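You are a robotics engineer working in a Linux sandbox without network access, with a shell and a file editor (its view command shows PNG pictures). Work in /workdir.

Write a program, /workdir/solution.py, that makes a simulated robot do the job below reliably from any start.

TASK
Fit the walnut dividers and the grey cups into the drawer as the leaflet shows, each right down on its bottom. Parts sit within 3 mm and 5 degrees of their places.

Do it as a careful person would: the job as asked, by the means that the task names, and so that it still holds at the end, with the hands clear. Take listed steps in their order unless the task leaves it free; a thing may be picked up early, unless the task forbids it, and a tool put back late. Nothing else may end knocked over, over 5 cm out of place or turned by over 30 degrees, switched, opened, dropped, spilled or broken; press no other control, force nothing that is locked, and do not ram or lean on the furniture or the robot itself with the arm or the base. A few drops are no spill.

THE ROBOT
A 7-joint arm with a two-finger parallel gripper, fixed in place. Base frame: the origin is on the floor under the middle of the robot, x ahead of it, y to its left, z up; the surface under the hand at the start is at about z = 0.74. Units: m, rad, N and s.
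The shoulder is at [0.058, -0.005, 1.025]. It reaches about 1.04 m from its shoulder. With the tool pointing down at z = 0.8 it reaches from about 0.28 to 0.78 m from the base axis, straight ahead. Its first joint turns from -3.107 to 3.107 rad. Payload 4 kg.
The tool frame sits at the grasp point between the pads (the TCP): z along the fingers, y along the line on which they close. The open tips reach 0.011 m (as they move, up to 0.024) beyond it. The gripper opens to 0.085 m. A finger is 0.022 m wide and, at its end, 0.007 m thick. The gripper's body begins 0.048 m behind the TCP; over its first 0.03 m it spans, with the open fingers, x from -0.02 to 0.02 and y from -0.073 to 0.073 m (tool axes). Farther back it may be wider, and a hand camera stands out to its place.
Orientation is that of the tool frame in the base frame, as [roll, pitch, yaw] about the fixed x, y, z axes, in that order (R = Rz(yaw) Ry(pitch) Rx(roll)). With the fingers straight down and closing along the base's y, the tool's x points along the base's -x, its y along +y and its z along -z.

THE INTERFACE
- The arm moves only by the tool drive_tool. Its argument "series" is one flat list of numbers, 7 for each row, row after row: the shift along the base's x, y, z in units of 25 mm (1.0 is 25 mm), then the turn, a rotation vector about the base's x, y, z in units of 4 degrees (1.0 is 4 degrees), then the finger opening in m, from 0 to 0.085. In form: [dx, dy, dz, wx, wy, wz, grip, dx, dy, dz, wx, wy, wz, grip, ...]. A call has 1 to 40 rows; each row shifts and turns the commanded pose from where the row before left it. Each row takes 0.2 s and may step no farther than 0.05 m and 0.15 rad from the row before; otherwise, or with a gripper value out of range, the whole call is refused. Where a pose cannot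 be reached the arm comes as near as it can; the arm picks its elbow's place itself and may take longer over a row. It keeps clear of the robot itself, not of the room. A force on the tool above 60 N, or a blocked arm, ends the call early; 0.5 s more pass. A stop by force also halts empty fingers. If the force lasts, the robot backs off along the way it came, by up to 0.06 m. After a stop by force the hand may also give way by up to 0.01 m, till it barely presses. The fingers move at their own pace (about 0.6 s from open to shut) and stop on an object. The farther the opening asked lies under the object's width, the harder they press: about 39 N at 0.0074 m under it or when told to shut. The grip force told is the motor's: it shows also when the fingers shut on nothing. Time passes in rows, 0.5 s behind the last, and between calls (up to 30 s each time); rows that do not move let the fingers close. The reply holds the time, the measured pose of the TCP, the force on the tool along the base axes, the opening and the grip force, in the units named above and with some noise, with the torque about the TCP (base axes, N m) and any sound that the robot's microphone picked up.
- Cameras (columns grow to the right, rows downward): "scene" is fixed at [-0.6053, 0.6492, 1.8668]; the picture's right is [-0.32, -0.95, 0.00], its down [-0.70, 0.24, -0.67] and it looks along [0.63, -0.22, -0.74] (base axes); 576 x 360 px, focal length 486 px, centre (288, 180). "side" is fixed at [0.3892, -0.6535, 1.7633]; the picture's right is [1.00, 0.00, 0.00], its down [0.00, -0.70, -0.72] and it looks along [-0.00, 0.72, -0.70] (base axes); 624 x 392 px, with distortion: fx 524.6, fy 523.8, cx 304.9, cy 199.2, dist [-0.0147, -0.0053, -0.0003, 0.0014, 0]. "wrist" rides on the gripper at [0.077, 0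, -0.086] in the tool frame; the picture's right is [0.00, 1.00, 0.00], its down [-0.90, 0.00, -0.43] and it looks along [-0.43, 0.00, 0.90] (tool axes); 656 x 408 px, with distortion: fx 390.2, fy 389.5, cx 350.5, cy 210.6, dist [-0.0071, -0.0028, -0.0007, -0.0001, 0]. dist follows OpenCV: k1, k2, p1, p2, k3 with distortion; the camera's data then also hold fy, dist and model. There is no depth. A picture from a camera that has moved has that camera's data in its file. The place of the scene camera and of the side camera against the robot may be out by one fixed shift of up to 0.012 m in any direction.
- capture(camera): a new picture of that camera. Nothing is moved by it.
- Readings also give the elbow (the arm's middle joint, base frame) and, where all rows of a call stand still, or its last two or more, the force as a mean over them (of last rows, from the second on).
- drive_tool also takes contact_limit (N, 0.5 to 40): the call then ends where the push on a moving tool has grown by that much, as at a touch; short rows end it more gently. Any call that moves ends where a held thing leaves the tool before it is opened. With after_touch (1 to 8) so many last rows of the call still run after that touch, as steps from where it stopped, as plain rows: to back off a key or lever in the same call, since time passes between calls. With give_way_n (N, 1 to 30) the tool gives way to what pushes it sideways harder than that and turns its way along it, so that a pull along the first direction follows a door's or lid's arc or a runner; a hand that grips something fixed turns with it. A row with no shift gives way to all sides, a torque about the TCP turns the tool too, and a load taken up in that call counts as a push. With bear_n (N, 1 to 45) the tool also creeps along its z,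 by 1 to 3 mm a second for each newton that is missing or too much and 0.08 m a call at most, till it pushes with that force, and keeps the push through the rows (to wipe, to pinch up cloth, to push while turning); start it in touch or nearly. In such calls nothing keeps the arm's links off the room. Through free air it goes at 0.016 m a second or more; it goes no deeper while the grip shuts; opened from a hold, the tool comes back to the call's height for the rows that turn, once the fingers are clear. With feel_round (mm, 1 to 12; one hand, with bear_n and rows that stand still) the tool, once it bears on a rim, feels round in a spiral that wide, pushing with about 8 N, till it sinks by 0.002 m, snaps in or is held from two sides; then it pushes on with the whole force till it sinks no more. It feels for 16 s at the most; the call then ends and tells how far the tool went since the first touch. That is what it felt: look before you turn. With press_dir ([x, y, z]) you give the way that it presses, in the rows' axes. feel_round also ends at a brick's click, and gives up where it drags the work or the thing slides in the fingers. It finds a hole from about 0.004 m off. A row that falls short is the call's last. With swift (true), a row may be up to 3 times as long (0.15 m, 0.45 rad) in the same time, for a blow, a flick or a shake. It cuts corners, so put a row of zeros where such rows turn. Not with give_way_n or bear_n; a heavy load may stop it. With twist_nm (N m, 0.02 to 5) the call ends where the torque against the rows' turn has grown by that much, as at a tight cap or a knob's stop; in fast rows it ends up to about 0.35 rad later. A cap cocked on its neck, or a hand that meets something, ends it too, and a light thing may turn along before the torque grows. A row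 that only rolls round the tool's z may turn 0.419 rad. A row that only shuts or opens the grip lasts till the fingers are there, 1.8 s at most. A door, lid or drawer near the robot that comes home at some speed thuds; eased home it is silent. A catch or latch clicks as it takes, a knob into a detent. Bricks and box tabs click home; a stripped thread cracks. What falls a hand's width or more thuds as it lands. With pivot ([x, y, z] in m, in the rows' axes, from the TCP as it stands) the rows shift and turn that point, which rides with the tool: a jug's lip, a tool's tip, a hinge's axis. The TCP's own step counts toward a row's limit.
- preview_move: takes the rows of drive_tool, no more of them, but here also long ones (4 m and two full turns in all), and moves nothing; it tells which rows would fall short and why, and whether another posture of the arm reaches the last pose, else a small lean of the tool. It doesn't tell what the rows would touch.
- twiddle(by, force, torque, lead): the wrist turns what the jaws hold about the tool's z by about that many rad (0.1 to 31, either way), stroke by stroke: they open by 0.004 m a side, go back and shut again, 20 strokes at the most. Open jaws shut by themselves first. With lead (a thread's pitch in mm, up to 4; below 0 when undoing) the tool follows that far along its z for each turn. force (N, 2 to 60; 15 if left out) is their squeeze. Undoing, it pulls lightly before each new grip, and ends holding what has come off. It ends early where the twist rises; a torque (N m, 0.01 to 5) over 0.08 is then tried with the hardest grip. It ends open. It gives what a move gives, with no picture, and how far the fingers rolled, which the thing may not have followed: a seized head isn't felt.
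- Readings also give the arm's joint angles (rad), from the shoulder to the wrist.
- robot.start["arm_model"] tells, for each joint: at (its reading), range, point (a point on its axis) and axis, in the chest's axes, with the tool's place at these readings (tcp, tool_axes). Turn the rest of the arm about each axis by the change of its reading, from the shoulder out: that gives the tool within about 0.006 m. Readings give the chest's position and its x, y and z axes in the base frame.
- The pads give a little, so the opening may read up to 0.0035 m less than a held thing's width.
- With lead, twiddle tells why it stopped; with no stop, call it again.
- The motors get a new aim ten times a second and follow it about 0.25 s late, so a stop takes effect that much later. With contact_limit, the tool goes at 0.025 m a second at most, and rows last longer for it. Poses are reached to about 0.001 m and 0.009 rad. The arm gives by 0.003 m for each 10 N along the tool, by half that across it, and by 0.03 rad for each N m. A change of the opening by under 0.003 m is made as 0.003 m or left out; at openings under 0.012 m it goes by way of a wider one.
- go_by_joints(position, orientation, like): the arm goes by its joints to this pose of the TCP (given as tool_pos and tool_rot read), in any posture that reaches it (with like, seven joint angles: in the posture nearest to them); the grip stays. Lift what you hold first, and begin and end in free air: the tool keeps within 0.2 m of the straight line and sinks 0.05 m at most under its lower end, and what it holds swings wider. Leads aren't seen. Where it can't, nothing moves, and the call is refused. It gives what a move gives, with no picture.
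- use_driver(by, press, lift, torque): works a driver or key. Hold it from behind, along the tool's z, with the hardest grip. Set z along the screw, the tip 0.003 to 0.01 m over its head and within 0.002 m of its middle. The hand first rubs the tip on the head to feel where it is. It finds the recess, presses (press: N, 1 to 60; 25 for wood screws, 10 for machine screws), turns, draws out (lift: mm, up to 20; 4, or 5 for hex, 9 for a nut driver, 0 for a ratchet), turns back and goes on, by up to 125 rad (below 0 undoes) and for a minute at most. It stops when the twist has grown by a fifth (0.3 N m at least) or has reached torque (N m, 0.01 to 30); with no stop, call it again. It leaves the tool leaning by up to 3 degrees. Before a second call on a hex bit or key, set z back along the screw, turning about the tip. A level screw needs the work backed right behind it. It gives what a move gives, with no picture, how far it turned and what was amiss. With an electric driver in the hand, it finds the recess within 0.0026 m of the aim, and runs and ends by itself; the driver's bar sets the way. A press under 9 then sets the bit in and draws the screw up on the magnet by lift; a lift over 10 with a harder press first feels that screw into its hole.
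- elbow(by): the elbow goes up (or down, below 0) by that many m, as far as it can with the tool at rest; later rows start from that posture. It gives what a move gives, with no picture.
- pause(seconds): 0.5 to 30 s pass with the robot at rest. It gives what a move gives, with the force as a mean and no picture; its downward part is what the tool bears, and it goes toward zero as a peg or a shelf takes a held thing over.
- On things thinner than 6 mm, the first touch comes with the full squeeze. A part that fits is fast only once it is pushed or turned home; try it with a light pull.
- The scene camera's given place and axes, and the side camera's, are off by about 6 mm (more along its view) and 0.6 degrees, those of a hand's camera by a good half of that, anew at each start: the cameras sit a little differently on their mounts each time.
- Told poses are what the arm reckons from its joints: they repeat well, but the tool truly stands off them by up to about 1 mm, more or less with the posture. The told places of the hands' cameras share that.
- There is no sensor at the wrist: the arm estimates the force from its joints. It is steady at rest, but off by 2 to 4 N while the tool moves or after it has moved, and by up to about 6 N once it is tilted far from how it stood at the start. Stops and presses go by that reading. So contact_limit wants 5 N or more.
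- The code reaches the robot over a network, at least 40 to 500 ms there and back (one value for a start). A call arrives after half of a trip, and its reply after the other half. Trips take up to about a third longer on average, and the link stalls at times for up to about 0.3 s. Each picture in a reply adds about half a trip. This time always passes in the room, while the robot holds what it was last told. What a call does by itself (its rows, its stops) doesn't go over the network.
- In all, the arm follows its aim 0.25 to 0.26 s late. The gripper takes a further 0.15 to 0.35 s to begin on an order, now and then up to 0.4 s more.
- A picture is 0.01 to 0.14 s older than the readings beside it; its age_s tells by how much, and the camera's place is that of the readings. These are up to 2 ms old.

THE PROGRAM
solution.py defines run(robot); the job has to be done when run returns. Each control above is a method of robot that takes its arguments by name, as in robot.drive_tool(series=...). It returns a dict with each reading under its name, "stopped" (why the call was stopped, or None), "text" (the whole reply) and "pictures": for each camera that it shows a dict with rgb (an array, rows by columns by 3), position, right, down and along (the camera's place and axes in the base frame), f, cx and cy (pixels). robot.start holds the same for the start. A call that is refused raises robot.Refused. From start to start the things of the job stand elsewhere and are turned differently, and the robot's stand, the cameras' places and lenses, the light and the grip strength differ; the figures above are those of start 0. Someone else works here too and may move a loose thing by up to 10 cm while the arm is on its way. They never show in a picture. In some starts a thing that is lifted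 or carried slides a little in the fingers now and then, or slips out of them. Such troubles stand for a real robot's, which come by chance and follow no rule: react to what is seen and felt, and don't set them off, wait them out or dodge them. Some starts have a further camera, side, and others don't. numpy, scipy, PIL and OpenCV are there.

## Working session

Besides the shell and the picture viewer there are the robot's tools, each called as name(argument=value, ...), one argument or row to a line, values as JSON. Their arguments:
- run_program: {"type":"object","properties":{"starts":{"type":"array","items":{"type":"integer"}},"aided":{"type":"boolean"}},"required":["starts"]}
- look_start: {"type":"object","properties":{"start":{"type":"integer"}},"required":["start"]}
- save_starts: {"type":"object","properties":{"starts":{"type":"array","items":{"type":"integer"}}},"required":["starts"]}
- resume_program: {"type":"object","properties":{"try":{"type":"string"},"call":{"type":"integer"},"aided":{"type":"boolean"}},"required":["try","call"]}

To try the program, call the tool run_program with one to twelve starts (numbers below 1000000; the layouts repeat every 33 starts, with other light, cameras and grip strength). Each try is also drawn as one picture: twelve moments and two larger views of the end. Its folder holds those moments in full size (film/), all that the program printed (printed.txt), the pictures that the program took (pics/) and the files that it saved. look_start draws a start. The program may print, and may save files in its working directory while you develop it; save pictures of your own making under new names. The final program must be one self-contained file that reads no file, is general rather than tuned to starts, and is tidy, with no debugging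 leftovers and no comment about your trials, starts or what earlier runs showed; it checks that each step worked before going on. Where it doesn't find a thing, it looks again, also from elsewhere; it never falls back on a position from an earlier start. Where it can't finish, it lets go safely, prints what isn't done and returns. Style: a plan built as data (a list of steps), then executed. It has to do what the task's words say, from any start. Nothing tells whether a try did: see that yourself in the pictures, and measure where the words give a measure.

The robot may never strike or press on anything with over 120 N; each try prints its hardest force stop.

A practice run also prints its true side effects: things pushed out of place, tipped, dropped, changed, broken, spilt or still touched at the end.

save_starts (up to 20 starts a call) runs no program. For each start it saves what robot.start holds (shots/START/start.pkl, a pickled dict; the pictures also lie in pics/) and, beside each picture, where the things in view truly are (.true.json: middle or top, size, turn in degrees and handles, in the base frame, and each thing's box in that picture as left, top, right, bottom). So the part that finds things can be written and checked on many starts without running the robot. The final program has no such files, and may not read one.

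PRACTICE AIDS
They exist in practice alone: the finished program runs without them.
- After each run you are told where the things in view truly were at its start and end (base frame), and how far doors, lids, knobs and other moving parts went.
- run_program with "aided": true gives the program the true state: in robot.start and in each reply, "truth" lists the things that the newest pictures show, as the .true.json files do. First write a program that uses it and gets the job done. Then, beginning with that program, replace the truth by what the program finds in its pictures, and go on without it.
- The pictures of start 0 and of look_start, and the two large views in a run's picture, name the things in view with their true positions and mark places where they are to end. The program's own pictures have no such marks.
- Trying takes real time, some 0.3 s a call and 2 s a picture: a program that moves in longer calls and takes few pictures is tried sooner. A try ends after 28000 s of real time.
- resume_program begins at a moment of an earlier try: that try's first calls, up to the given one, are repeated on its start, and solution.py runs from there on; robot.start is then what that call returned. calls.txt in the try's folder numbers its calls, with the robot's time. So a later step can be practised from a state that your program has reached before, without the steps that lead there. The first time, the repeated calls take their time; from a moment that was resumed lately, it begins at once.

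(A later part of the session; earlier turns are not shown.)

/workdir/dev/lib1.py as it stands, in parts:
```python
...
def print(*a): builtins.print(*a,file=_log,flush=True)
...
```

View /workdir/runs/064_start700/film.png

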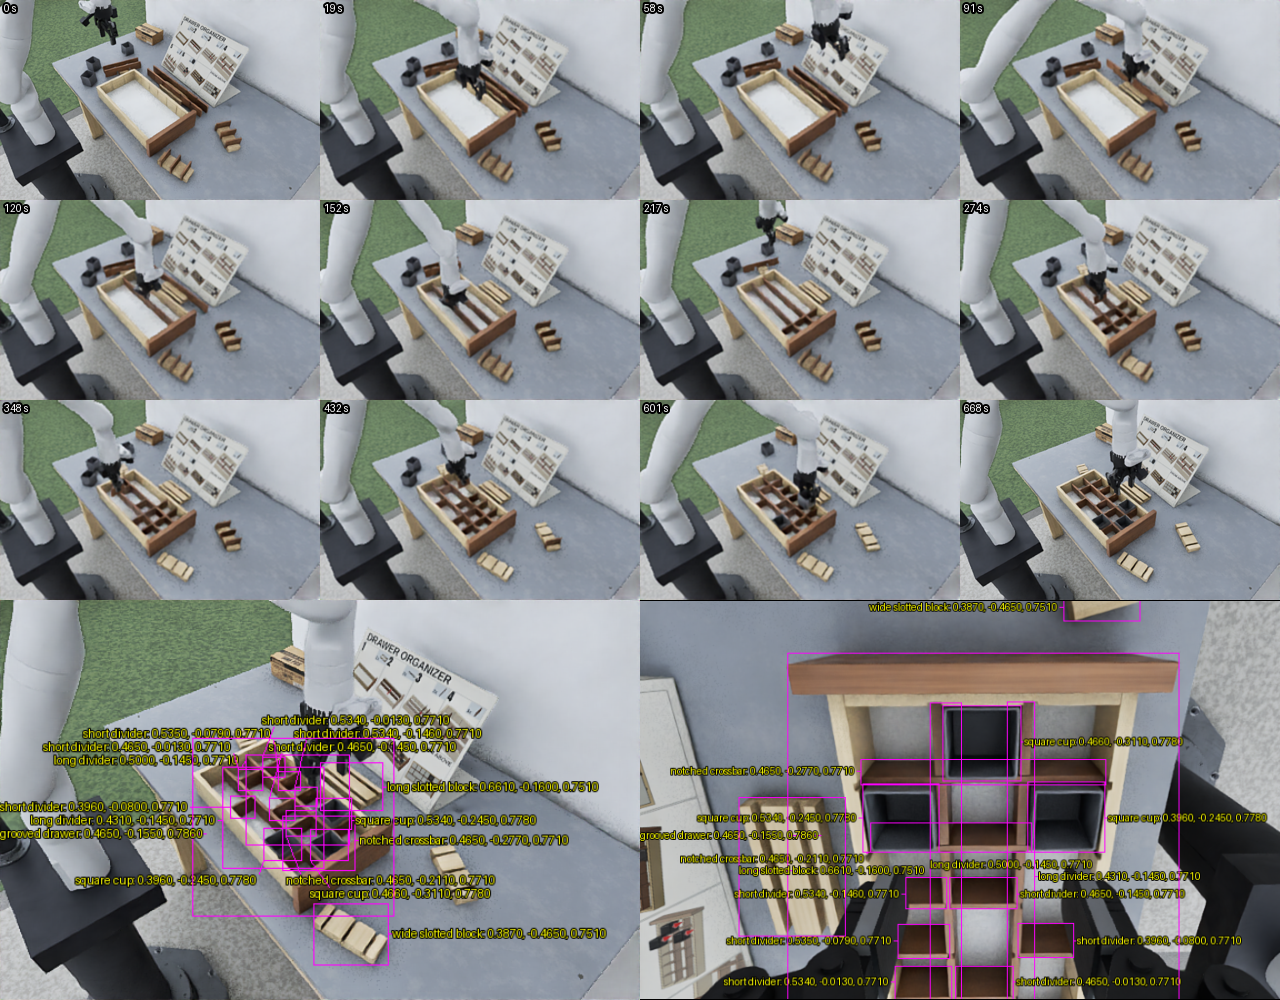

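```bash
cd /workdir; sed -n 1,175p solution.py
```

```text
"""Fits the walnut dividers and the grey cups into the drawer, as the leaflet shows.

Poses are 4 x 4 matrices in the base frame. The drawer's frame lies on the table under the middle
of its hollow, with x toward the walnut front. A part's frame lies in the middle of its bottom,
with x along its length and y across the two faces that the fingers take.
"""
import re
from collections import namedtuple
from contextlib import suppress
from copy import copy

import cv2
import numpy as np
from numpy.linalg import inv, norm
from scipy.ndimage import binary_closing, gaussian_filter, label, map_coordinates, minimum_filter
from scipy.optimize import least_squares
from scipy.spatial import cKDTree
from scipy.spatial.transform import Rotation

MM = 0.001
DEG = np.pi / 180
RANDOM = np.random.default_rng(0)

# ---------------------------------------------------------------------------------- the plan

Step = namedtuple("Step", "panel kind x y turn")    # place in the drawer: mm, mm, degrees

PLAN = [
    Step(2, "long divider", 0, 34.5, 0),
    Step(2, "long divider", 0, -34.5, 0),
    Step(3, "crossbar", 132, 0, 90),
    Step(3, "crossbar", 66, 0, 90),
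    Step(4, "short divider", 0, 0, 90),
    Step(4, "short divider", -132, 0, 90),
    Step(4, "short divider", -66, -69, 90),
    Step(5, "short divider", 0, 69, 90),
    Step(5, "short divider", -66, 69, 90),
    Step(5, "short divider", -132, 69, 90),
    Step(6, "cup", 99, -69, 0),
    Step(6, "cup", 99, 69, 0),
    Step(6, "cup", 165, 0, 0),
]


# ------------------------------------------------------------------------------------- poses

def pose(x=0.0, y=0.0, z=0.0, yaw=0.0):
    return twist([x, y, z, 0, 0, yaw])


def twist(six):
    """The pose with this shift and this rotation vector."""
    T = np.eye(4)
    T[:3, :3] = Rotation.from_rotvec(six[3:]).as_matrix()
    T[:3, 3] = six[:3]
    return T


def untwist(T):
    return np.r_[T[:3, 3], Rotation.from_matrix(T[:3, :3]).as_rotvec()]


def pitched(angle):
    return twist([0, 0, 0, 0, angle, 0])


def rolled(angle):
    return twist([0, 0, 0, angle, 0, 0])


def about(pivot, change):
    """The motion that is this change in the pivot's frame."""
    return pivot @ change @ inv(pivot)


def raised(T, height):
    return pose(z=height) @ T


def carry(T, points):
    return np.asarray(points, float) @ T[:3, :3].T + T[:3, 3]


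def yaw_of(T):
    return np.arctan2(T[1, 0], T[0, 0])


def levelled(T, z):
    return pose(*T[:2, 3], z, yaw_of(T))


def wrap(angle, period=2 * np.pi):
    return (angle + period / 2) % period - period / 2


def lattice(*axes):
    """All combinations of the given coordinates, one point a row."""
    return np.stack(np.meshgrid(*axes, indexing="ij"), -1).reshape(-1, len(axes))


# ------------------------------------------------------------------------------------ shapes

class Solid:
    """A body of boxes less cut-outs, each given as x0, x1, y0, y1, z0, z1 in mm."""

    def __init__(self, boxes, cuts=()):
        boxes, cuts = (np.array(b, float).reshape(-1, 3, 2) * MM for b in (boxes, cuts))
        self.bounds = np.c_[boxes[:, :, 0].min(0), boxes[:, :, 1].max(0)]
        self.middle, self.size = self.bounds.mean(1), np.ptp(self.bounds, axis=1)
        planes = [np.unique(np.concatenate([boxes, cuts])[:, k].round(7)) for k in range(3)]
        middles = lattice(*[(p[1:] + p[:-1]) / 2 for p in planes])[:, None]
        within = [((middles > b[..., 0]) & (middles < b[..., 1])).all(2).any(1) for b in (boxes, cuts)]
        filled = (within[0] & ~within[1]).reshape([len(p) - 1 for p in planes])
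        self.edges = np.array(list(self._edges(filled, planes)))
        self.boxes = np.array(list(self._boxes(filled, planes)))
        self.rim = self.edge_points(np.full(len(self.edges), 8))[0]

    @staticmethod
    def _edges(filled, planes):
        """Grid lines with one or three filled cells round them."""
        for k in range(3):
            i, j = [a for a in range(3) if a != k]
            cells = np.pad(filled, 1).astype(int).transpose(i, j, k)
            around = [cells[:-1, :-1], cells[1:, :-1], cells[:-1, 1:], cells[1:, 1:]]
            pattern = sum(c << n for n, c in enumerate(around)) * (sum(around) % 2)
            for a, b in np.argwhere(pattern.any(2)):
                changes = np.flatnonzero(np.diff(pattern[a, b]))
                for first, last in zip(changes, changes[1:]):
                    if pattern[a, b, first + 1]:
                        edge = np.zeros((2, 3))
                        edge[:, i], edge[:, j], edge[:, k] = planes[i][a], planes[j][b], planes[k][[first, last]]
                        yield edge

    @staticmethod
    def _boxes(filled, planes):
        """Large boxes that together cover the filled cells."""
        left = filled.copy()
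        while left.any():
            low = np.argwhere(left)[0]
            high = low + 1
            for k in (2, 1, 0):
                step = np.eye(3, dtype=int)[k]
                while high[k] < filled.shape[k] and filled[tuple(map(slice, low, high + step))].all():
                    high += step
            left[tuple(map(slice, low, high))] = False
            yield [planes[k][[low[k], high[k]]] for k in range(3)]

    def joined(self, other, T):
        """This body together with another that stands square to it."""
        both = copy(self)
        both.edges = np.r_[self.edges, carry(T, other.edges)]
        both.boxes = np.r_[self.boxes, np.sort(carry(T, other.boxes.transpose(0, 2, 1)).transpose(0, 2, 1))]
        return both

    def turnings(self, group):
        """The turns about the body's middle that make up a symmetry group."""
        return np.array([about(pose(*self.middle), twist(np.r_[0, 0, 0, turn]))
                         for turn in Rotation.create_group(group).as_rotvec()])

    def surface(self, T, way):
        """Where a line that runs this way through the middle of the body at this pose enters its bounds."""
        return carry(T, self.middle) - way / max(2 * abs(way @ T[:3, :3]) / self.size)

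    def edge_points(self, counts):
        """So many points on each edge, with their edge's direction and number."""
        spans = self.edges[:, 1] - self.edges[:, 0]
        edge = np.repeat(np.arange(len(counts)), counts)
        share = (np.arange(len(edge)) - (np.cumsum(counts) - counts)[edge] + 1) / (counts[edge] + 1)
        spans = spans[edge]
        return self.edges[edge, 0] + share[:, None] * spans, spans / norm(spans, axis=1)[:, None], edge

    def entry(self, eye, rays):
        """At what multiple of its length each ray from the eye first meets the body."""
        rays = np.where(abs(rays) < 1e-9, 1e-9, rays)
        first = np.full(len(rays), np.inf)
```

```bash
cd /workdir; sed -n 1175,1735p solution.py | cut -c1-130 | head -330
```

```text
        if match < 0.75 * KINDS[self.kind].match or change[2] > 4 * MM or abs(along) > 6 * MM:
            raise Trouble(f"the {self.kind} does not sit in the fingers as it was taken")
        self.held = self.moved(self.held, pose(yaw=change[5]))
        if change[2] < -3 * MM:
            self.slide(-change[2] - 0.7 * MM)
        self.seen = self.moved(self.seen, twist(change))
        aside = self.seen[1, 3] - self.held[1, 3]
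        self.seen = pose(y=-aside) @ self.seen
        return aside

    def settle(self, view):
        """Takes in how the part has moved since a grasp of any sort."""
        _, across, ahead = self.grasp.grip[:3, :3].T
        if width_of(self.kind, self.grasp.grip) < 0.02 and ahead[2] < -0.5:
            depth = -self.compare(view, self.SLIDES)[1][2]
            return self.slide(depth * (depth > 3 * MM))
        starts = [twist(np.r_[ahead * depth * MM, across * angle * DEG])
                  for depth, angle in lattice((0, 6, 12), (0, -10, 10))]
        match, change = self.compare(view, ((3, 3, 3, 5, 5, 5), starts))
        if match > 0.6:
            self.held = self.seen = self.moved(self.seen, twist(change))

    def follow(self, view, others):
        """Takes in a slide or a swivel since the last picture."""
        (match, swivel), (rival, slide) = (self.compare(view, m, others) for m in (self.SWIVELS, self.SLIDES))
        if slide[2] < -2 * MM and rival > match - 0.03 and (rival > match + 0.05 or abs(swivel[4]) > 1.5 * DEG):
            self.slide(-slide[2])
            self.seen = self.moved(self.seen, twist(slide))
            if rival < match + 0.05:
                raise Trouble(f"the {self.kind} has moved in the fingers")
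        else:
            self.held = self.moved(self.held, pitched(swivel[4]))
            self.seen = self.moved(self.seen, twist(swivel))


GENTLE = 7                  # N
# Where to try next if a part does not go in: mm away from the end that was held up, and mm across.
OFFSETS = [(0, 0), (0.7, 0), (0.3, 0.8), (0.3, -0.8), (1.5, 0), (0.7, 1.5), (0.7, -1.5)]
RUB = [(0, 0), (1, 0), (1, 1), (0, 1), (-1, 1), (-1, 0), (-1, -1), (0, -1), (1, -1), (0, 0),
       (-1, 1), (-1, -1), (0, 0), (1, 1), (0, 0)]


def ledges(step):
    """The heights of a part's bottom at which it has to slip into grooves, notches or a cell."""
    if step.kind == "long divider":
        return [WALL]
    if step.kind == "crossbar":
        return [WALL, FLOOR + PLATE / 2]
    return [WALL, FLOOR + PLATE] if step.y or step.kind == "cup" else [FLOOR + PLATE]


class Insertion:
    """Lowers the part in hand into its place, ledge by ledge."""

    def __init__(self, job, step):
        self.job, self.arm, self.load = job, job.arm, job.load
        self.seat, self.ledges = inv(job.drawer) @ job.load.grasp.goal, ledges(step)
        self.margin = 4 * MM + self.load.half * DEG         # above a ledge, the part is clear of it
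        self.depth = 3 * MM + self.load.half * 3 * DEG      # below it, an end that is held up shows
        self.inward = -np.sign(step.y) * self.seat[1, :2] * (step.kind == "short divider")
        self.shift = np.zeros(2)
        self.steer_by_load()

    def steer_by_load(self):
        self.unslid = self.load.held @ pose(z=self.load.slid)

    def at(self, height, aside=(0, 0), yaw=0):
        """The tool's pose that has the part's bottom at this height over the table."""
        part = pose(*(self.shift + aside), height - FLOOR + self.load.slid, yaw)
        return self.job.drawer @ self.seat @ part @ inv(self.unslid)

    def offset(self):
        return untwist(inv(self.job.drawer @ self.seat) @ self.arm.tool @ self.load.held)

    def ends(self):
        bottom = [(-self.load.half, 0, 0), (self.load.half, 0, 0)]
        return carry(inv(self.job.drawer) @ self.arm.tool @ self.load.held, bottom)[:, 2]

    def height(self):
        return self.ends().mean()

    def see_drawer(self, view):
        """Corrects the drawer's pose by a picture. Gives the match."""
        found = fit([view], self.job.filled, self.job.drawer, (2, 2, 0.5, 0.05, 0.05, 0.3),
                    [(self.load.solid, view.tool @ self.load.seen)], pivot=pose(*self.seat[:2, 3], WALL))
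        if found.match > 0.55:
            self.job.drawer = found.pose
        return found.match

    def approach(self):
        for _ in range(3):
            self.arm.travel(self.at(FRONT + self.margin + 2 * MM), CARRY)
            view = self.arm.look()
            self.arm.mount = pose(y=-self.load.check(view)) @ self.arm.mount
            view.camera = view.tool @ self.arm.mount
            if self.see_drawer(view) > 0.55:
                return
            self.job.find_drawer()
        raise Trouble("the drawer is not where it was")

    def line_up(self, height):
        """Over the place. The wrist ignores small turns, so it is brought to its heading by larger ones."""
        self.steer_by_load()
        self.arm.glide(self.arm.rows_to(self.at(height), 0.015))
        self.arm.anchor()
        for kick in (1.2, -1.5, 1.8, -2.1, 2.4, -2.7):
            if abs(self.offset()[5]) * self.load.half < 0.4 * MM:
                break
            self.arm.glide([self.at(height, yaw=kick * DEG), self.at(height)])

    def push(self, ledge, below):
        """Down past a ledge. Once one end is in, a long part swings a little so that the other finds its groove."""
        start = min(ledge + self.margin, self.height())
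        rows = self.arm.rows_to(self.at(start), 5 * MM)
        rows += [self.at(height) for height in np.arange(start, below - 3 * MM, -1.5 * MM)[1:]]
        for n, height in enumerate(np.arange(below - 4 * MM, below - self.depth, -MM)):
            rows.append(self.at(height, yaw=(1, 0, -1, 0)[n % 4] * DEG * (self.load.half > 0.05)))
        free = self.arm.drive(rows + [self.at(below - self.depth)], contact_limit=GENTLE)
        if not free and ledge != self.ledges[0]:
            pressed = self.height() - 3 * MM
            self.arm.drive([self.at(pressed, 1.5 * MM * np.array(aside)) for aside in RUB])
            if self.height() < pressed + MM:
                self.arm.line(self.at(below - self.depth), 1.5 * MM, contact_limit=GENTLE)

    def clear(self, ledge):
        """Gets both ends past a ledge. A picture may make too much of a slide, so a slid part goes deeper."""
        first, held_up = ledge == self.ledges[0], 0
        base = 0.6 * MM * self.inward if first else self.shift
        for away, across in OFFSETS:
            self.shift = base + np.array([-held_up * away, across]) * MM
            if first:
                self.line_up(ledge + self.margin)
            below = ledge - min(self.load.slid, 4 * MM)
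            self.push(ledge, below)
            view = self.arm.look()
            self.load.follow(view, [(self.job.filled, self.job.drawer)])
            if self.see_drawer(view) < 0.4:
                raise Trouble("the drawer has been moved")
            if self.ends().max() < below - self.depth / 2 - 0.5 * MM:
                self.shift = self.shift - 0.6 * MM * self.inward * first
                return
            slope = np.diff(self.ends())[0]
            held_up = np.sign(slope) * (abs(slope) > self.depth / 2)
            swivel = abs(untwist(inv(self.unslid) @ self.load.held)[4])
            if first:
                self.arm.line(raised(self.arm.aim, ledge + self.margin - self.ends().min()), 6 * MM)
            elif swivel > 4 * DEG:
                break
            else:
                self.arm.line(raised(self.arm.aim, 4 * MM))
        raise Trouble(f"the {self.load.kind} does not go in")

    def sink(self):
        """Down till the part meets the floor, or as far as the fingers may go. If it sticks, it is set level again."""
        for away in (1.1, 0.6, 0.6, 0.6):           # mm from the end that rubs in its groove
            lowest = FLOOR - self.load.slid + (self.load.grasp.spare or -3 * MM)
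            near = min(FLOOR + 16 * MM, self.height())
            rows = [self.at(height) for height in np.arange(lowest, near, 1.5 * MM)[::-1]]
            self.arm.drive(self.arm.rows_to(self.at(near), 4 * MM) + rows, contact_limit=GENTLE)
            if self.height() < FLOOR + self.load.grasp.spare + 12 * MM:
                return
            self.arm.line(raised(self.arm.aim, 4 * MM), 2 * MM, rest=1)
            self.load.follow(self.arm.look(), [(self.job.filled, self.job.drawer)])
            self.shift = self.shift - (away * MM * np.sign(np.diff(self.ends())[0]), 0)
            self.steer_by_load()
            self.arm.line(self.at(self.height()), rest=1)

    def run(self):
        self.approach()
        for ledge in self.ledges:
            self.clear(ledge)
        self.sink()


# ----------------------------------------------------------------------------------- the job

STRAIGHT_DOWN = 17 * DEG    # the tool's tilt at which the camera looks straight down
SURVEY = [(-0.28, -0.06), (-0.45, -0.06), (-0.45, 0.18), (-0.3, 0.18), (-0.08, 0.18), (0.16, 0.18),
          (0.38, 0.18), (0.42, -0.06), (0.26, -0.06)]
OUTSKIRTS = [(0.45, 0.28), (-0.48, 0.26)]
# Where along its half length a part is pressed till it is right down, and with how many N.
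PRESSES = [(0, GENTLE), (0, 15), (0.5, 15), (-0.5, 15), (0, 15), (0.8, 20), (-0.8, 20), (0, 20)]


class Job:
    def __init__(self, robot):
        self.robot, self.arm = robot, Arm(robot)
        self.drawer, self.filled, self.done = None, DRAWER, []
        self.parts, self.blocks = [], []                # what stands on the table
        self.leaflet = []
        self.first_blocks = []                          # where the blocks stood before one was shoved aside
        self.tried = []                                 # the tool's poses in this step's tries at righting a part
        self.load = self.fallen = self.doubted = None
        self.surveys, self.fresh = 0, False             # fresh: whether the table was surveyed in this step

    def bodies(self, blocks=True):
        loose = self.parts + [self.fallen] * (self.fallen is not None)
        fixed = [(self.filled, self.drawer), (TABLE, self.drawer)] + self.leaflet
        return fixed + shapes(loose) + shapes(self.blocks * blocks, BLOCKS)

    def wanted(self, kind):
        return sum(step.kind == kind for step in PLAN[len(self.done):])

    def grasp_for_seating(self, step, parts, bodies):
        return choose_grasp((grasp for part in parts for grasp in seating_grasps(step, part, self.drawer)), bodies)

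    def grasp_for_righting(self, step, part):
        """A grasp that brings the part nearer to being seated. One that was tried before counts as worse."""
        bodies, thickness = self.bodies(), KINDS[part.kind].solid.size[1]
        others = apart_from(bodies, part)
        places = free_spots(self.drawer, others) if part.kind == "cup" else [
            block.pose @ slot for block in self.blocks for slot in BLOCKS[block.kind].slots
            if KINDS[block.kind].solid.size[1] == thickness]
        places = [T for T in places if self.grasp_for_seating(step, [Part(part.kind, T)], others)]

        def weighed(grasp):
            repeats = sum(norm((grasp.part.pose @ grasp.grip - tool) * (1, 1, 1, 20)) < 0.3 for tool in self.tried)
            return grasp._replace(cost=grasp.cost + repeats)

        grasp = choose_grasp(map(weighed, righting_grasps(part, places, self.drawer, bodies)), bodies)
        if grasp:
            self.tried.append(grasp.part.pose @ grasp.grip)
        return grasp

    def look_at(self, frame, x, y, distance, facing=90, tilt=STRAIGHT_DOWN):
        """A picture of the point x, y of a frame on the table."""
        like = pose(yaw=yaw_of(frame) + facing * DEG) @ pitched(-tilt) @ FINGERS_DOWN
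        return self.arm.look_from(self.arm.viewpoint(carry(frame, [x, y, 0.05]), distance, like))

    def places_to_look(self):
        """Where the drawer was last, where the scene camera has it, and then all round the robot's front."""
        if self.drawer is not None:
            yield self.drawer
        spotted = spot_drawer([View(self.robot.capture(camera="scene")["pictures"]["scene"])])
        if spotted is not None:
            yield spotted
        for side in np.array([30, 0, 60, -30]) * DEG:
            yield pose(z=TABLE_Z, yaw=side) @ pose(0.5, yaw=-np.pi / 2)

    def find_drawer(self):
        """Gets a good picture of the drawer from right above it."""
        for rough in self.places_to_look():
            for _ in range(3):
                view = self.look_at(rough, 0, 0, 0.42)
                spotted = spot_drawer([view])
                if spotted is None:
                    break
                found = max((fit([view], self.filled, spotted @ pose(yaw=turn), (15, 10, 5, 0.5, 0.5, 3),
                                 reaches=(12, 10, 8, 6, 4, 3, 2)) for turn in (0, np.pi)), key=lambda f: f.match)
                above, rough = norm(difference(rough, found.pose)) < 0.1, levelled(found.pose, TABLE_Z)
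                if above and found.match > 0.65:
                    self.drawer = rough
                    return view, found
        raise Trouble("the drawer is nowhere to be seen")

    def calibrate(self):
        """Finds the drawer, and learns from it how the camera sits on the hand."""
        for _ in range(3):
            views, fits = map(list, zip(self.find_drawer()))
            for x, y, facing in [(0.1, 0, 90), (0.1, 0, 180), (-0.1, 0, 90), (-0.1, 0, 0)]:
                views.append(self.look_at(self.drawer, x, y, 0.24, facing, 0))
                fits.append(search(views[-1:], DRAWER, fits[0].pose, (8, 8, 5, 0.5, 0.5, 1), span=8 * MM))
            if min(found.match for found in fits) > 0.55:
                correction, self.drawer = calibrate(views, fits)
                self.arm.mount = self.arm.mount @ correction
                return
        raise Trouble("the drawer cannot be made out")

    def survey(self):
        """Looks for the parts that stand on the table, each time from other places."""
        shift = 0.06 * np.array([np.sin(2.4 * self.surveys), np.cos(2.4 * self.surveys)]) * (self.surveys > 0)
        self.surveys, self.fresh = self.surveys + 1, True
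        views = [self.look_at(self.drawer, *(point + shift), 0.40) for point in SURVEY]
        spotted = spot_parts(views, self.drawer)
        self.parts = [part for kind in KINDS for part in [p for p in spotted if p.kind == kind][:self.wanted(kind)]]
        seen = spot_blocks(views, self.drawer, self.parts)
        self.blocks = seen + [old for old in self.blocks
                              if sum(new.kind == old.kind for new in seen) < BLOCKS[old.kind].count
                              and all(norm((old.pose - new.pose)[:2, 3]) > 0.06 for new in seen)]
        self.leaflet = self.leaflet or spot_leaflet(views, self.drawer)
        if self.doubted:
            self.forget(self.doubted)
        self.doubted = None
        return views

    def forget(self, part):
        self.parts = [p for p in self.parts if p.kind != part.kind or norm(difference(p.pose, part.pose)[:2]) > 0.015]

    def remember(self, kind, T):
        """Takes a part for standing or for fallen, by its pose. A short divider may stand either way up."""
        if kind == "short divider":
            T = max(T @ KINDS[kind].solid.turnings("D2"), key=lambda way: way[2, 2])
        if T[2, 2] > 0.998:
            self.parts.append(Part(kind, levelled(T, T[2, 3])))
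        else:
            self.fallen = Part(kind, T)

    def spot_fallen(self, views, kind, hint=None):
        self.fallen = None
        known = self.parts + [Part(step.kind, self.drawer @ seat_of(step)) for step in self.done]
        alike = shapes(part for part in known if (part.kind == "cup") == (kind == "cup")) + [(BOARD, self.drawer)]
        found = spot_fallen(views, self.drawer, kind, self.bodies(), alike, hint)
        self.fallen = found and Part(kind, found.pose)
        return found

    def take_stock(self, kind):
        """Looks where everything is now, and for a fallen part if one of this kind is missing."""
        self.arm.grip, self.fallen = WIDE_OPEN, None
        views = [self.find_drawer()[0]] + self.survey()
        if sum(part.kind == kind for part in self.parts) < self.wanted(kind):
            self.spot_fallen(views + [self.look_at(self.drawer, *point, 0.40) for point in OUTSKIRTS], kind)

    def refit(self, views, block):
        others = apart_from(self.bodies(), block, BLOCKS)
        found = search(views, BLOCKS[block.kind].solid, block.pose, (5, 5, 0.3, 0.1, 0.1, 3), others)
        return block._replace(pose=found.pose) if found.match > 0.7 and found.count > 150 else block

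    def locate_fallen(self):
        """Looks at the fallen part from three sides, and again if it was not where these looks were aimed."""
        kind, solid = self.fallen.kind, KINDS[self.fallen.kind].solid
        self.arm.grip = WIDE_OPEN
        for _ in range(3):
            middle, views = carry(self.fallen.pose, solid.middle), []
            for aside, ahead in np.array([(-20, 12), (20, 12), (0, -20)]) * (1.5 if kind == "cup" else 1) * DEG:
                like = self.drawer @ rolled(ahead) @ pitched(aside) @ pose(yaw=np.pi / 2) @ pitched(-STRAIGHT_DOWN)
                viewpoint = self.arm.viewpoint(middle, 0.23 + solid.size[0] / 2, like @ FINGERS_DOWN, 4 * DEG)
                views.append(self.arm.look_from(viewpoint))
            found = self.spot_fallen(views, kind, self.fallen.pose)
            if not found:
                break
```

```bash
cd /workdir; sed -n 1505,1735p solution.py; ls runs/064_start704; ls shots | head -50
```

```text
            rests = gap(carry(found.pose, solid.rim), apart_from(self.bodies(), self.fallen)) < 0.01
            aimed_at = norm(carry(found.pose, solid.middle) - middle) < 0.04
            if rests and aimed_at and found.match > KINDS[kind].match + 0.06:
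                self.blocks, self.fallen = [self.refit(views, block) for block in self.blocks], None
                return self.remember(kind, found.pose)
        self.fallen = None
        raise Trouble(f"the fallen {kind} cannot be made out")

    def sight(self, grasp):
        """Looks at a standing part from close by. Gives the grasp on the part as it stands now."""
        arm, part, kind = self.arm, grasp.part, KINDS[grasp.part.kind]
        tool, half = part.pose @ grasp.grip, kind.solid.bounds[0, 1]
        end = carry(part.pose, [half * grasp.grip[0, 0], 0, kind.solid.bounds[2, 1]])
        arm.grip = WIDE_OPEN
        views = []
        if half > 0.05:
            aslant = part.pose @ rolled(-18 * DEG * np.sign(carry(inv(part.pose), SHOULDER)[1])) @ grasp.grip
            views.append(arm.look_from(arm.viewpoint(carry(part.pose, [0, 0, PLATE]), 0.15 + 1.4 * half, aslant, 0)))
        views.append(arm.look_from(arm.viewpoint(end, 0.14 + 0.7 * half, tool, 11 * DEG)))
        others = apart_from(self.bodies(), part)
        found = search(views, kind.solid, part.pose, (5, 5, 0.3, 0.1, 0.1, 4), others, 4 * MM)
        if found.match < kind.match or part.kind == "cup" and hollowness(views, found.pose) < 1.2:
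            self.doubted = part
            raise Trouble(f"the {part.kind} does not stand as it seemed to")
        if part.kind != "cup" and not self.fresh and corner_tone(views, kind.solid, found.pose, others) < 0.1:
            raise Trouble(f"the {part.kind} has been moved")
        return grasp._replace(part=part._replace(pose=found.pose))

    def pick(self, grasp, height=0.0):
        """Comes to a part at this height, takes it and lifts it clear."""
        arm, part = self.arm, grasp.part
        tool = part.pose @ grasp.grip
        off = lambda shift: within_reach(pose(*shift) @ tool, carry(tool, [0, 0, 0.02]) + shift, 0.73)
        arm.grip, tight, _ = jaws(part, grasp.grip)
        arm.travel(off(-36 * MM * descent(tool[:3, 1])), height)
        if not arm.line(off(np.zeros(3)), 5 * MM, contact_limit=10) and norm(difference(tool, arm.tool)[:3]) > 2 * MM:
            raise Trouble(f"the fingers met something beside the {part.kind}")
        arm.set_grip(tight)
        if arm.squeeze < 10 and tight:
            arm.set_grip(tight - 3.5 * MM)
        if abs(arm.opening - width_of(part.kind, grasp.grip)) > 3.5 * MM:
            raise Trouble(f"the fingers did not close on the {part.kind}")

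        # The fingers square the part and bring it to their middle; the rest of their error stays.
        held = inv(grasp.grip @ twist(untwist(inv(tool) @ arm.tool) * (1, 0, 1, 0, 1, 0)))
        home = arm.tool @ held
        self.load = Load(grasp, held, levelled(home, home[2, 3]) if part.pose[2, 2] > 0.999 else home)
        self.forget(part)
        if not arm.drive([off(np.array([0, 0, rise * MM])) for rise in (2, 5, 10, 16, 24, 36, 50, 60)]):
            raise Trouble(f"the {part.kind} did not come up: {arm.stopped}")

    def holds(self):
        if self.load is None or self.arm.squeeze < 5:
            return False
        return self.arm.opening > width_of(self.load.kind, self.load.grasp.grip) - 4 * MM

    def let_go(self):
        """Opens the fingers a little and draws them up."""
        self.arm.set_grip(min(self.arm.opening + 7 * MM, WIDE_OPEN))
        self.load = None
        self.arm.line(raised(self.arm.aim, 0.06))

    def put_down(self, goal):
        """Stands the part in hand in a slot or on the table, or lays it down."""
        arm, load, upright = self.arm, self.load, abs(goal[2, 2]) > 0.999

        def over(height, across=0):
            place = raised(goal @ pose(y=across * MM), height)
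            return within_reach(place @ inv(load.held), carry(place, load.solid.middle), 0.73)

        arm.set_elbow(goal)
        arm.travel(over(45 * MM), CARRY + load.half * abs((arm.tool @ load.held)[2, 0]))
        load.settle(arm.look())
        arm.anchor()
        for across in (0, 1, -1, 2, -2, 3, -3, 4, -4, 5, -5, 0) if upright and load.kind != "cup" else [0]:
            arm.glide(arm.rows_to(over(24 * MM, across), 0.01))
            arm.line(over(-7 * MM, across), 2 * MM, contact_limit=GENTLE)
            height = (arm.tool @ load.held - goal)[2, 3]
            if height < 9 * MM:
                break
        self.remember(load.kind, goal)
        self.let_go()

    def drag(self, tool, shifts):
        """Presses the shut fingers on a thing and draws it over the table."""
        arm = self.arm
        arm.grip = 0.0
        arm.travel(tool @ pose(z=-35 * MM), CARRY)
        if not arm.line(tool @ pose(z=12 * MM), 3 * MM, contact_limit=GENTLE):
            for step in np.diff(shifts, axis=0):
                arm.drive([arm.aim] * 2 + arm.rows_to(pose(*step) @ arm.aim, 3 * MM), bear_n=10)
                arm.aim = arm.aim @ pose(z=(inv(arm.aim) @ arm.tool)[2, 3])
        arm.line(arm.aim @ pose(z=-0.06), 0.01)

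    def stand_up(self, step):
        """Makes a move toward standing the fallen part up. Tells whether there was a way."""
        self.locate_fallen()
        if not self.fallen:
            return True
        grasp = self.grasp_for_righting(step, self.fallen)
        if grasp:
            self.pick(grasp, CARRY)
            self.fallen = None
            self.put_down(grasp.goal)
            return True
        drag = step.kind != "cup" and choose_drag(self.fallen, self.bodies(blocks=False), shapes(self.blocks, BLOCKS))
        if drag:
            self.first_blocks = self.first_blocks or self.blocks
            self.drag(*drag)
            self.take_stock(step.kind)
        return bool(drag)

    def take(self, step):
        """Picks a part for the step. One that has fallen, or has no room for the hand, is first stood up elsewhere."""
        for _ in range(7):
            if self.fallen and self.stand_up(step):
                continue
            among = [part for part in self.parts if part.kind == step.kind]
            grasp = self.grasp_for_seating(step, among, self.bodies())
            if grasp:
                return self.pick(self.sight(grasp))
            grasp = next(filter(None, (self.grasp_for_righting(step, part) for part in among)), None)
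            if not grasp:
                break
            self.pick(self.sight(grasp))
            self.put_down(grasp.goal)
        raise Trouble(f"no {step.kind} can be taken")

    def press_home(self, step):
        """Presses on a part in its place. The height of the touch tells whether it is right down."""
        arm, (_, half), _, (_, top) = self.arm, *KINDS[step.kind].solid.bounds
        arm.grip, turn = 0.047 if step.kind == "cup" else 0.0, heading(arm.aim)
        for along, force in PRESSES:
            spot = carry(self.drawer @ seat_of(step), [along * half * (half > 0.05), 0, top])
            touch = pose(*spot, turn) @ FINGERS_DOWN @ pose(z=-tip_reach(arm.grip))
            clear = raised(touch, max(0.035, arm.aim[2, 3] - touch[2, 3]))
            arm.travel(clear)
            rows = arm.rows_to(raised(touch, 4 * MM), 4 * MM) + [raised(touch, h * MM) for h in range(3, -6, -1)]
            arm.drive(rows, contact_limit=force)
            height = arm.tool[2, 3] - touch[2, 3]
            arm.line(clear, 0.015)
            if height < -3 * MM:
                break
            if not along and height < 2.8 * MM:
                return
        raise Trouble(f"the {step.kind} is not right down in its place")

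    def put_back(self):
        self.arm.line(raised(self.arm.aim, np.clip(CARRY - self.arm.aim[2, 3], 0, 0.08)), 6 * MM)
        self.put_down(self.load.home)

    def recover(self, kind):
        """Puts back what is still in hand and looks at the drawer, or else looks where everything is now."""
        if self.holds():
            self.put_back()
            self.arm.grip = WIDE_OPEN
            self.find_drawer()
        else:
            self.let_go()
            self.take_stock(kind)

    def fell_in_place(self, step):
        """Whether the part that was lost is the right way up in its place."""
        if self.fallen is None:
            return False
        solid, off = KINDS[step.kind].solid, inv(self.drawer @ seat_of(step)) @ self.fallen.pose
        upright = off[2, 2] > 0.9 or step.kind == "short divider"
        return upright and norm(carry(off, solid.middle) - solid.middle) < 4 * MM

    def fit_part(self, step):
        self.tried, self.fresh = [], False
        for attempt in range(10):
            try:
                if attempt:
                    self.recover(step.kind)
                if self.fell_in_place(step):
                    self.fallen = None
                else:
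                    self.take(step)
                    Insertion(self, step).run()
                    self.let_go()
                self.press_home(step)
            except (Trouble, self.robot.Refused) as trouble:
                print(f"Setback with a {step.kind} of panel {step.panel}: {trouble}.")
                continue
            self.filled = self.filled.joined(KINDS[step.kind].solid, seat_of(step))
            self.done.append(step)
            return
        raise Trouble(f"the {step.kind} could not be fitted")

    def tidy(self):
        """Draws back the blocks that were shoved aside."""
        for _ in range(4):
            ways = [(block, min(((first.pose - block.pose)[:3, 3] for first in self.first_blocks), key=norm, default=0))
                    for block in self.blocks]
            block, shift = max(ways, key=lambda way: norm(way[1]), default=(None, 0))
            if norm(shift) < 0.03:
                return
            shifts = [0 * shift, shift]
            bodies = self.bodies(blocks=False)
            tool = free_to_shift(fingertips_on(BLOCKS[block.kind].solid, block.pose, bodies), shifts, bodies)
            if tool is None or norm(shift) > 0.1:
                break
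            self.drag(tool, shifts)
            self.arm.grip = WIDE_OPEN
            self.survey()
        raise Trouble("a block is not back in its place")

    def withdraw(self):
        """Stands what is still in hand back in its place, and lifts the hand clear."""
        with suppress(Trouble, self.robot.Refused):
            if self.holds():
                self.put_back()
        with suppress(Trouble, self.robot.Refused):
            self.let_go()
            self.arm.travel(raised(self.arm.aim, max(0, 1.0 - self.arm.aim[2, 3])))


def run(robot):
    job = Job(robot)
    try:
        job.calibrate()
        job.survey()
        for step in PLAN:
            job.fit_part(step)
        job.tidy()
    except (Trouble, robot.Refused) as trouble:
        print(f"Stopped: {trouble}.")
    job.withdraw()
    for step in PLAN[len(job.done):]:
        print(f"Not done: the {step.kind} of panel {step.panel}, at x {step.x} mm, y {step.y} mm in the drawer.")
calls.txt
film
film.png
pics
printed.txt
solution.py
0
1
10
11
12
13
14
15
16
17
18
19
2
20
21
22
23
24
25
26
27
28
29
3
30
31
32
4
5
56
6
7
8
89
9
```

```bash
cd /workdir; sed -n 175,275p solution.py; python3 - <<'E'
import numpy as np
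rows="""700 0.465 -0.155 -90 0.5 -0.145 0.431 -0.145 0.465 -0.211 0.465 -0.277 0.396 -0.08 0.465 -0.145 0.465 -0.013 0.534 -0.146 0.535 -0.079 0.534 -0.013 0.396 -0.245 0.534 -0.245 0.466 -0.311
701 0.465 -0.155 -90 0.499 -0.145 0.43 -0.145 0.465 -0.277 0.465 -0.211 0.465 -0.145 0.395 -0.079 0.535 -0.079 0.465 -0.013 0.534 -0.145 0.535 -0.014 0.396 -0.243 0.533 -0.244 0.465 -0.309
702 0.415 -0.105 -90 0.449 -0.095 0.38 -0.095 0.415 -0.161 0.415 -0.227 0.414 -0.095 0.415 0.037 0.484 -0.029 0.346 -0.029 0.484 -0.095 0.484 0.037 0.482 -0.195 0.346 -0.193 0.415 -0.261
703 0.515 0.045 -90 0.549 0.055 0.48 0.054 0.515 -0.011 0.515 -0.077 0.514 0.055 0.515 0.186 0.446 0.12 0.584 0.054 0.584 0.121 0.585 0.187 0.447 -0.045 0.584 -0.045 0.516 -0.11
704 0.465 0.145 -90 0.499 0.155 0.43 0.155 0.465 0.089 0.465 0.023 0.465 0.155 0.465 0.287 0.396 0.221 0.534 0.155 0.534 0.221 0.534 0.287 0.396 0.058 0.536 0.056 0.466 -0.01
705 0.415 0.045 -90 0.449 0.055 0.38 0.055 0.415 -0.011 0.415 -0.077 0.415 0.055 0.415 0.187 0.345 0.121 0.485 0.055 0.484 0.121 0.484 0.187 0.346 -0.043 0.415 -0.11 0.485 -0.043
706 0.261 0.396 -45 0.279 0.427 0.23 0.379 0.301 0.357 0.348 0.31 0.254 0.403 0.161 0.496 0.303 0.452 0.159 0.401 0.257 0.499 0.21 0.545 0.275 0.284 0.373 0.382 0.371 0.286
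707 0.297 0.361 -45 0.314 0.392 0.266 0.344 0.336 0.321 0.383 0.275 0.29 0.368 0.196 0.461 0.195 0.366 0.339 0.417 0.292 0.464 0.246 0.51 0.312 0.25 0.408 0.347 0.406 0.251
708 0.396 -0.261 -135 0.427 -0.279 0.378 -0.23 0.356 -0.301 0.31 -0.348 0.403 -0.255 0.496 -0.161 0.4 -0.159 0.452 -0.303 0.499 -0.257 0.545 -0.21 0.284 -0.276 0.382 -0.374 0.287 -0.371
709 0.332 0.396 -45 0.35 0.428 0.301 0.379 0.372 0.357 0.419 0.31 0.325 0.403 0.232 0.497 0.23 0.402 0.374 0.452 0.328 0.499 0.281 0.546 0.444 0.382 0.346 0.285 0.442 0.287
710 0.332 0.396 -45 0.35 0.428 0.301 0.379 0.372 0.357 0.419 0.31 0.325 0.403 0.232 0.497 0.23 0.401 0.374 0.453 0.327 0.499 0.281 0.546 0.347 0.285 0.446 0.382 0.443 0.287
711 0.415 0.145 -90 0.449 0.155 0.38 0.155 0.415 0.089 0.415 0.023 0.415 0.287 0.484 0.221 0.484 0.287 0.415 0.155 0.346 0.221 0.484 0.155 0.347 0.057 0.485 0.057 0.415 -0.009"""
P=[np.array(p,float) for p in ([(0,34.5),(0,-34.5)],[(132,0),(66,0)],[(0,0),(-132,0),(-66,-69),(0,69),(-66,69),(-132,69)],[(99,-69),(99,69),(165,0)])]
for l in rows.split("\n"):
    n,x,y,a,*s=l.split(); x,y,a=float(x),float(y),np.radians(float(a)); R=np.array([[np.cos(a),-np.sin(a)],[np.sin(a),np.cos(a)]])
    q=(np.array(s,float).reshape(-1,2)-(x,y))@R*1000+(9.35,0); out=[]
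    G=np.split(q,[2,4,10]); E=[]
    for g,p in zip(G,P):
        d=np.linalg.norm(g[:,None]-p,axis=2); E.append(g[d.argmin(0)]-p)
    m=np.concatenate(E[:3]).mean(0)
    print(n,np.round(m,1),np.round(E[3]-m,1).tolist(), np.round(np.linalg.norm(E[3]-m,axis=1).max(),1))
E
```

```text
        first = np.full(len(rays), np.inf)
        for box in self.boxes:
            low, high = (box[:, 0] - eye) / rays, (box[:, 1] - eye) / rays
            enter, leave = np.minimum(low, high).max(1), np.maximum(low, high).min(1)
            first = np.where((enter < leave) & (leave > 0), np.minimum(first, enter), first)
        return first

    def hides(self, eye, points):
        return self.entry(eye, points - eye) < 1 - 0.2 * MM / norm(points - eye, axis=1)

    def distance(self, points):
        """From the nearest of the points to the body."""
        outside = np.maximum(self.boxes[:, :, 0] - points[:, None], points[:, None] - self.boxes[:, :, 1])
        return norm(np.maximum(outside, 0), axis=2).min()


TABLE_Z = 0.74
TABLE = Solid([(-900, 900, -600, 600, -40, 0)])
LEAFLET = Solid([(-213, 213, -3, 20, 0, 300)])
FLOOR, WALL, FRONT = 8.5 * MM, 68 * MM, 92 * MM       # heights on the drawer
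PLATE = 44 * MM                                     # height of a divider
BOARD = Solid([(206.7, 225.4, -123.1, 123.1, 0, 91.9)])    # the walnut front
DRAWER = Solid(
    [(-206.7, 206.7, -110.8, 110.8, 0, 68), BOARD.bounds.ravel() / MM],
    [(-195.1, 195.1, -99.1, 99.1, 8.5, 69)]
    + [(x - 3.75, x + 3.75, -102, 102, 8.5, 69) for x in (-132, -66, 0, 66, 132)]
    + [(-198.1, 198.1, y - 5.25, y + 5.25, 8.5, 69) for y in (-34.5, 34.5)])

# turns: the turns about z, in degrees, that leave the part looking the same
# foot: its height over the table while it waits; bites: how deep the fingers may take it, in mm
# match: the share of its edges that a picture has to show
Kind = namedtuple("Kind", "solid turns foot bites match", defaults=[0.62])
KINDS = {
    "long divider": Kind(
        Solid([(-197.25, 197.25, -4.5, 4.5, 0, 44)],
              [(x - 3.75, x + 3.75, -5, 5, 22, 45) for x in (66, 132)]
              + [(x - 3.75, x + 3.75, y, y + 4, -1, 45) for x in (-132, -66, 0) for y in (-5.5, 1.5)]),
        turns=(0,), foot=8 * MM, bites=(25, 18)),
    "crossbar": Kind(
        Solid([(-101.25, 101.25, -3, 3, 0, 44)], [(x - 5.25, x + 5.25, -4, 4, -1, 22) for x in (-34.5, 34.5)]),
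        turns=(0, 180), foot=8 * MM, bites=(25, 18, 13, 9)),
    "short divider": Kind(
        Solid([(-32.25, 32.25, -3, 3, 0, 44)]),
        turns=(0, 180), foot=8 * MM, bites=(25, 18, 13, 9)),
    "cup": Kind(
        Solid([(-28.4, 28.4, -28.4, 28.4, 0, 58)], [(-26, 26, -26, 26, 3, 59)]),
        turns=(0, 90, 180, 270), foot=0, bites=(24, 18, 13), match=0.42),
}
Part = namedtuple("Part", "kind pose")
Block = namedtuple("Block", "solid slots count")


def slotted(x, y, slots, width, count):
    cuts = [(-x - 1, x + 1, slot - width / 2, slot + width / 2, 8, 23) for slot in slots]
    return Block(Solid([(-x, x, -y, y, 0, 22)], cuts), [pose(0, slot * MM, 8 * MM) for slot in slots], count)


BLOCKS = {                                          # in which the dividers wait
    "long divider": slotted(80, 36, (-20, 20), 10.5, 1),
    "short divider": slotted(25, 65, (-45, 0, 45), 7.5, 2),
    "crossbar": slotted(24, 38, (-21, 21), 7.5, 1),
}


def shapes(parts, catalogue=KINDS):
    return [(catalogue[part.kind].solid, part.pose) for part in parts]


def gap(points, bodies):
    return min(solid.distance(carry(inv(T), points)) for solid, T in bodies)


SHOULDER = np.array([0.06, 0.0, 1.025])
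UPPER_ARM, FOREARM = 0.421, 0.314
WRIST = (0, 0, -0.3095)                              # in the tool frame
FINGERS_DOWN = rolled(np.pi)                         # the camera is on the side of +x
WIDE_OPEN = 0.085


def tip_reach(opening):
    """How far the finger tips stand out beyond the TCP."""
    return np.interp(opening, [0, 0.02, 0.04, 0.057, 0.07, 0.085], [24, 23.5, 22, 19, 16, 11]) * MM


def finger_boxes(opening):
    """Boxes round the pad, the link and the knuckle of each finger, in the tool frame."""
    y, z = opening / 2 / MM, tip_reach(opening) / MM
    one = np.array([(-11, 11, y, y + 7, z - 38, z), (-9, 9, y, y + 13, z - 50, z - 8),
                    (-14, 14, y, y + 22, z - 62, z - 44), (-14, 14, y + 15, y + 38, z - 80, z - 47)])
    other = one[:, [0, 1, 3, 2, 4, 5]] * (1, 1, -1, -1, 1, 1)
    return np.r_[one, other].reshape(-1, 3, 2) * MM


def hand_points(opening):
    """Points all over the outside of the fingers, the gripper's body and the camera, in the tool frame."""
    y, z = opening / 2 / MM, tip_reach(opening) / MM
    side = np.array([(11, y, z), (11, y + 7, z), (11, y + 8, z - 20), (13, y + 14, z - 37), (14, y + 29, z - 45),
                     (14, 58 + 0.35 * y, z - 82), (38, 62 + 0.25 * y, -100), (45, 45, -170)])
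    side = np.concatenate([np.linspace(a, b, 6, endpoint=False) for a, b in zip(side, side[1:])])
    fingers = (side * lattice((-1, 0, 1), (-1, 1), (1,))[:, None]).reshape(-1, 3)
    palm = lattice((-20, 20), np.linspace(-y - 10, y + 10, 5), np.linspace(z - 42, -80, 7))
700 [-0.5  0.2] [[0.8, -0.2], [0.8, -0.2], [0.8, 0.8]] 1.1
701 [-0.6 -0. ] [[-1.1, 0.0], [-0.1, -1.0], [-1.1, -0.0]] 1.1
702 [-0.6 -0.2] [[-1.0, 0.2], [1.0, -1.8], [1.0, 0.2]] 2.1
703 [-0.3 -0.1] [[0.6, 1.1], [0.6, 0.1], [-0.4, 1.1]] 1.3
704 [-0.7 -0.1] [[-2.0, 0.1], [0.0, 2.1], [0.0, 1.1]] 2.1
705 [-0.7 -0.1] [[-1.0, 0.1], [-1.0, 1.1], [0.0, 0.1]] 1.5
706 [-0.3  0.4] [[-0.2, -0.7], [-0.2, -0.1], [0.2, -0.4]] 0.7
707 [-0.6 -0. ] [[0.1, 1.1], [-0.6, -0.4], [-0.2, -0.7]] 1.1
708 [-0.1  0.3] [[0.2, 0.1], [0.2, 0.7], [-0.7, 0.4]] 0.9
709 [-0.6  0.7] [[-0.6, -0.3], [0.1, -0.4], [-0.2, 0.0]] 0.7
710 [-0.7  0.6] [[0.1, 0.5], [1.5, 1.1], [0.6, 0.8]] 1.9
711 [-0.7 -0.1] [[-1.0, 1.1], [-1.0, 1.1], [-1.0, 0.1]] 1.5
```

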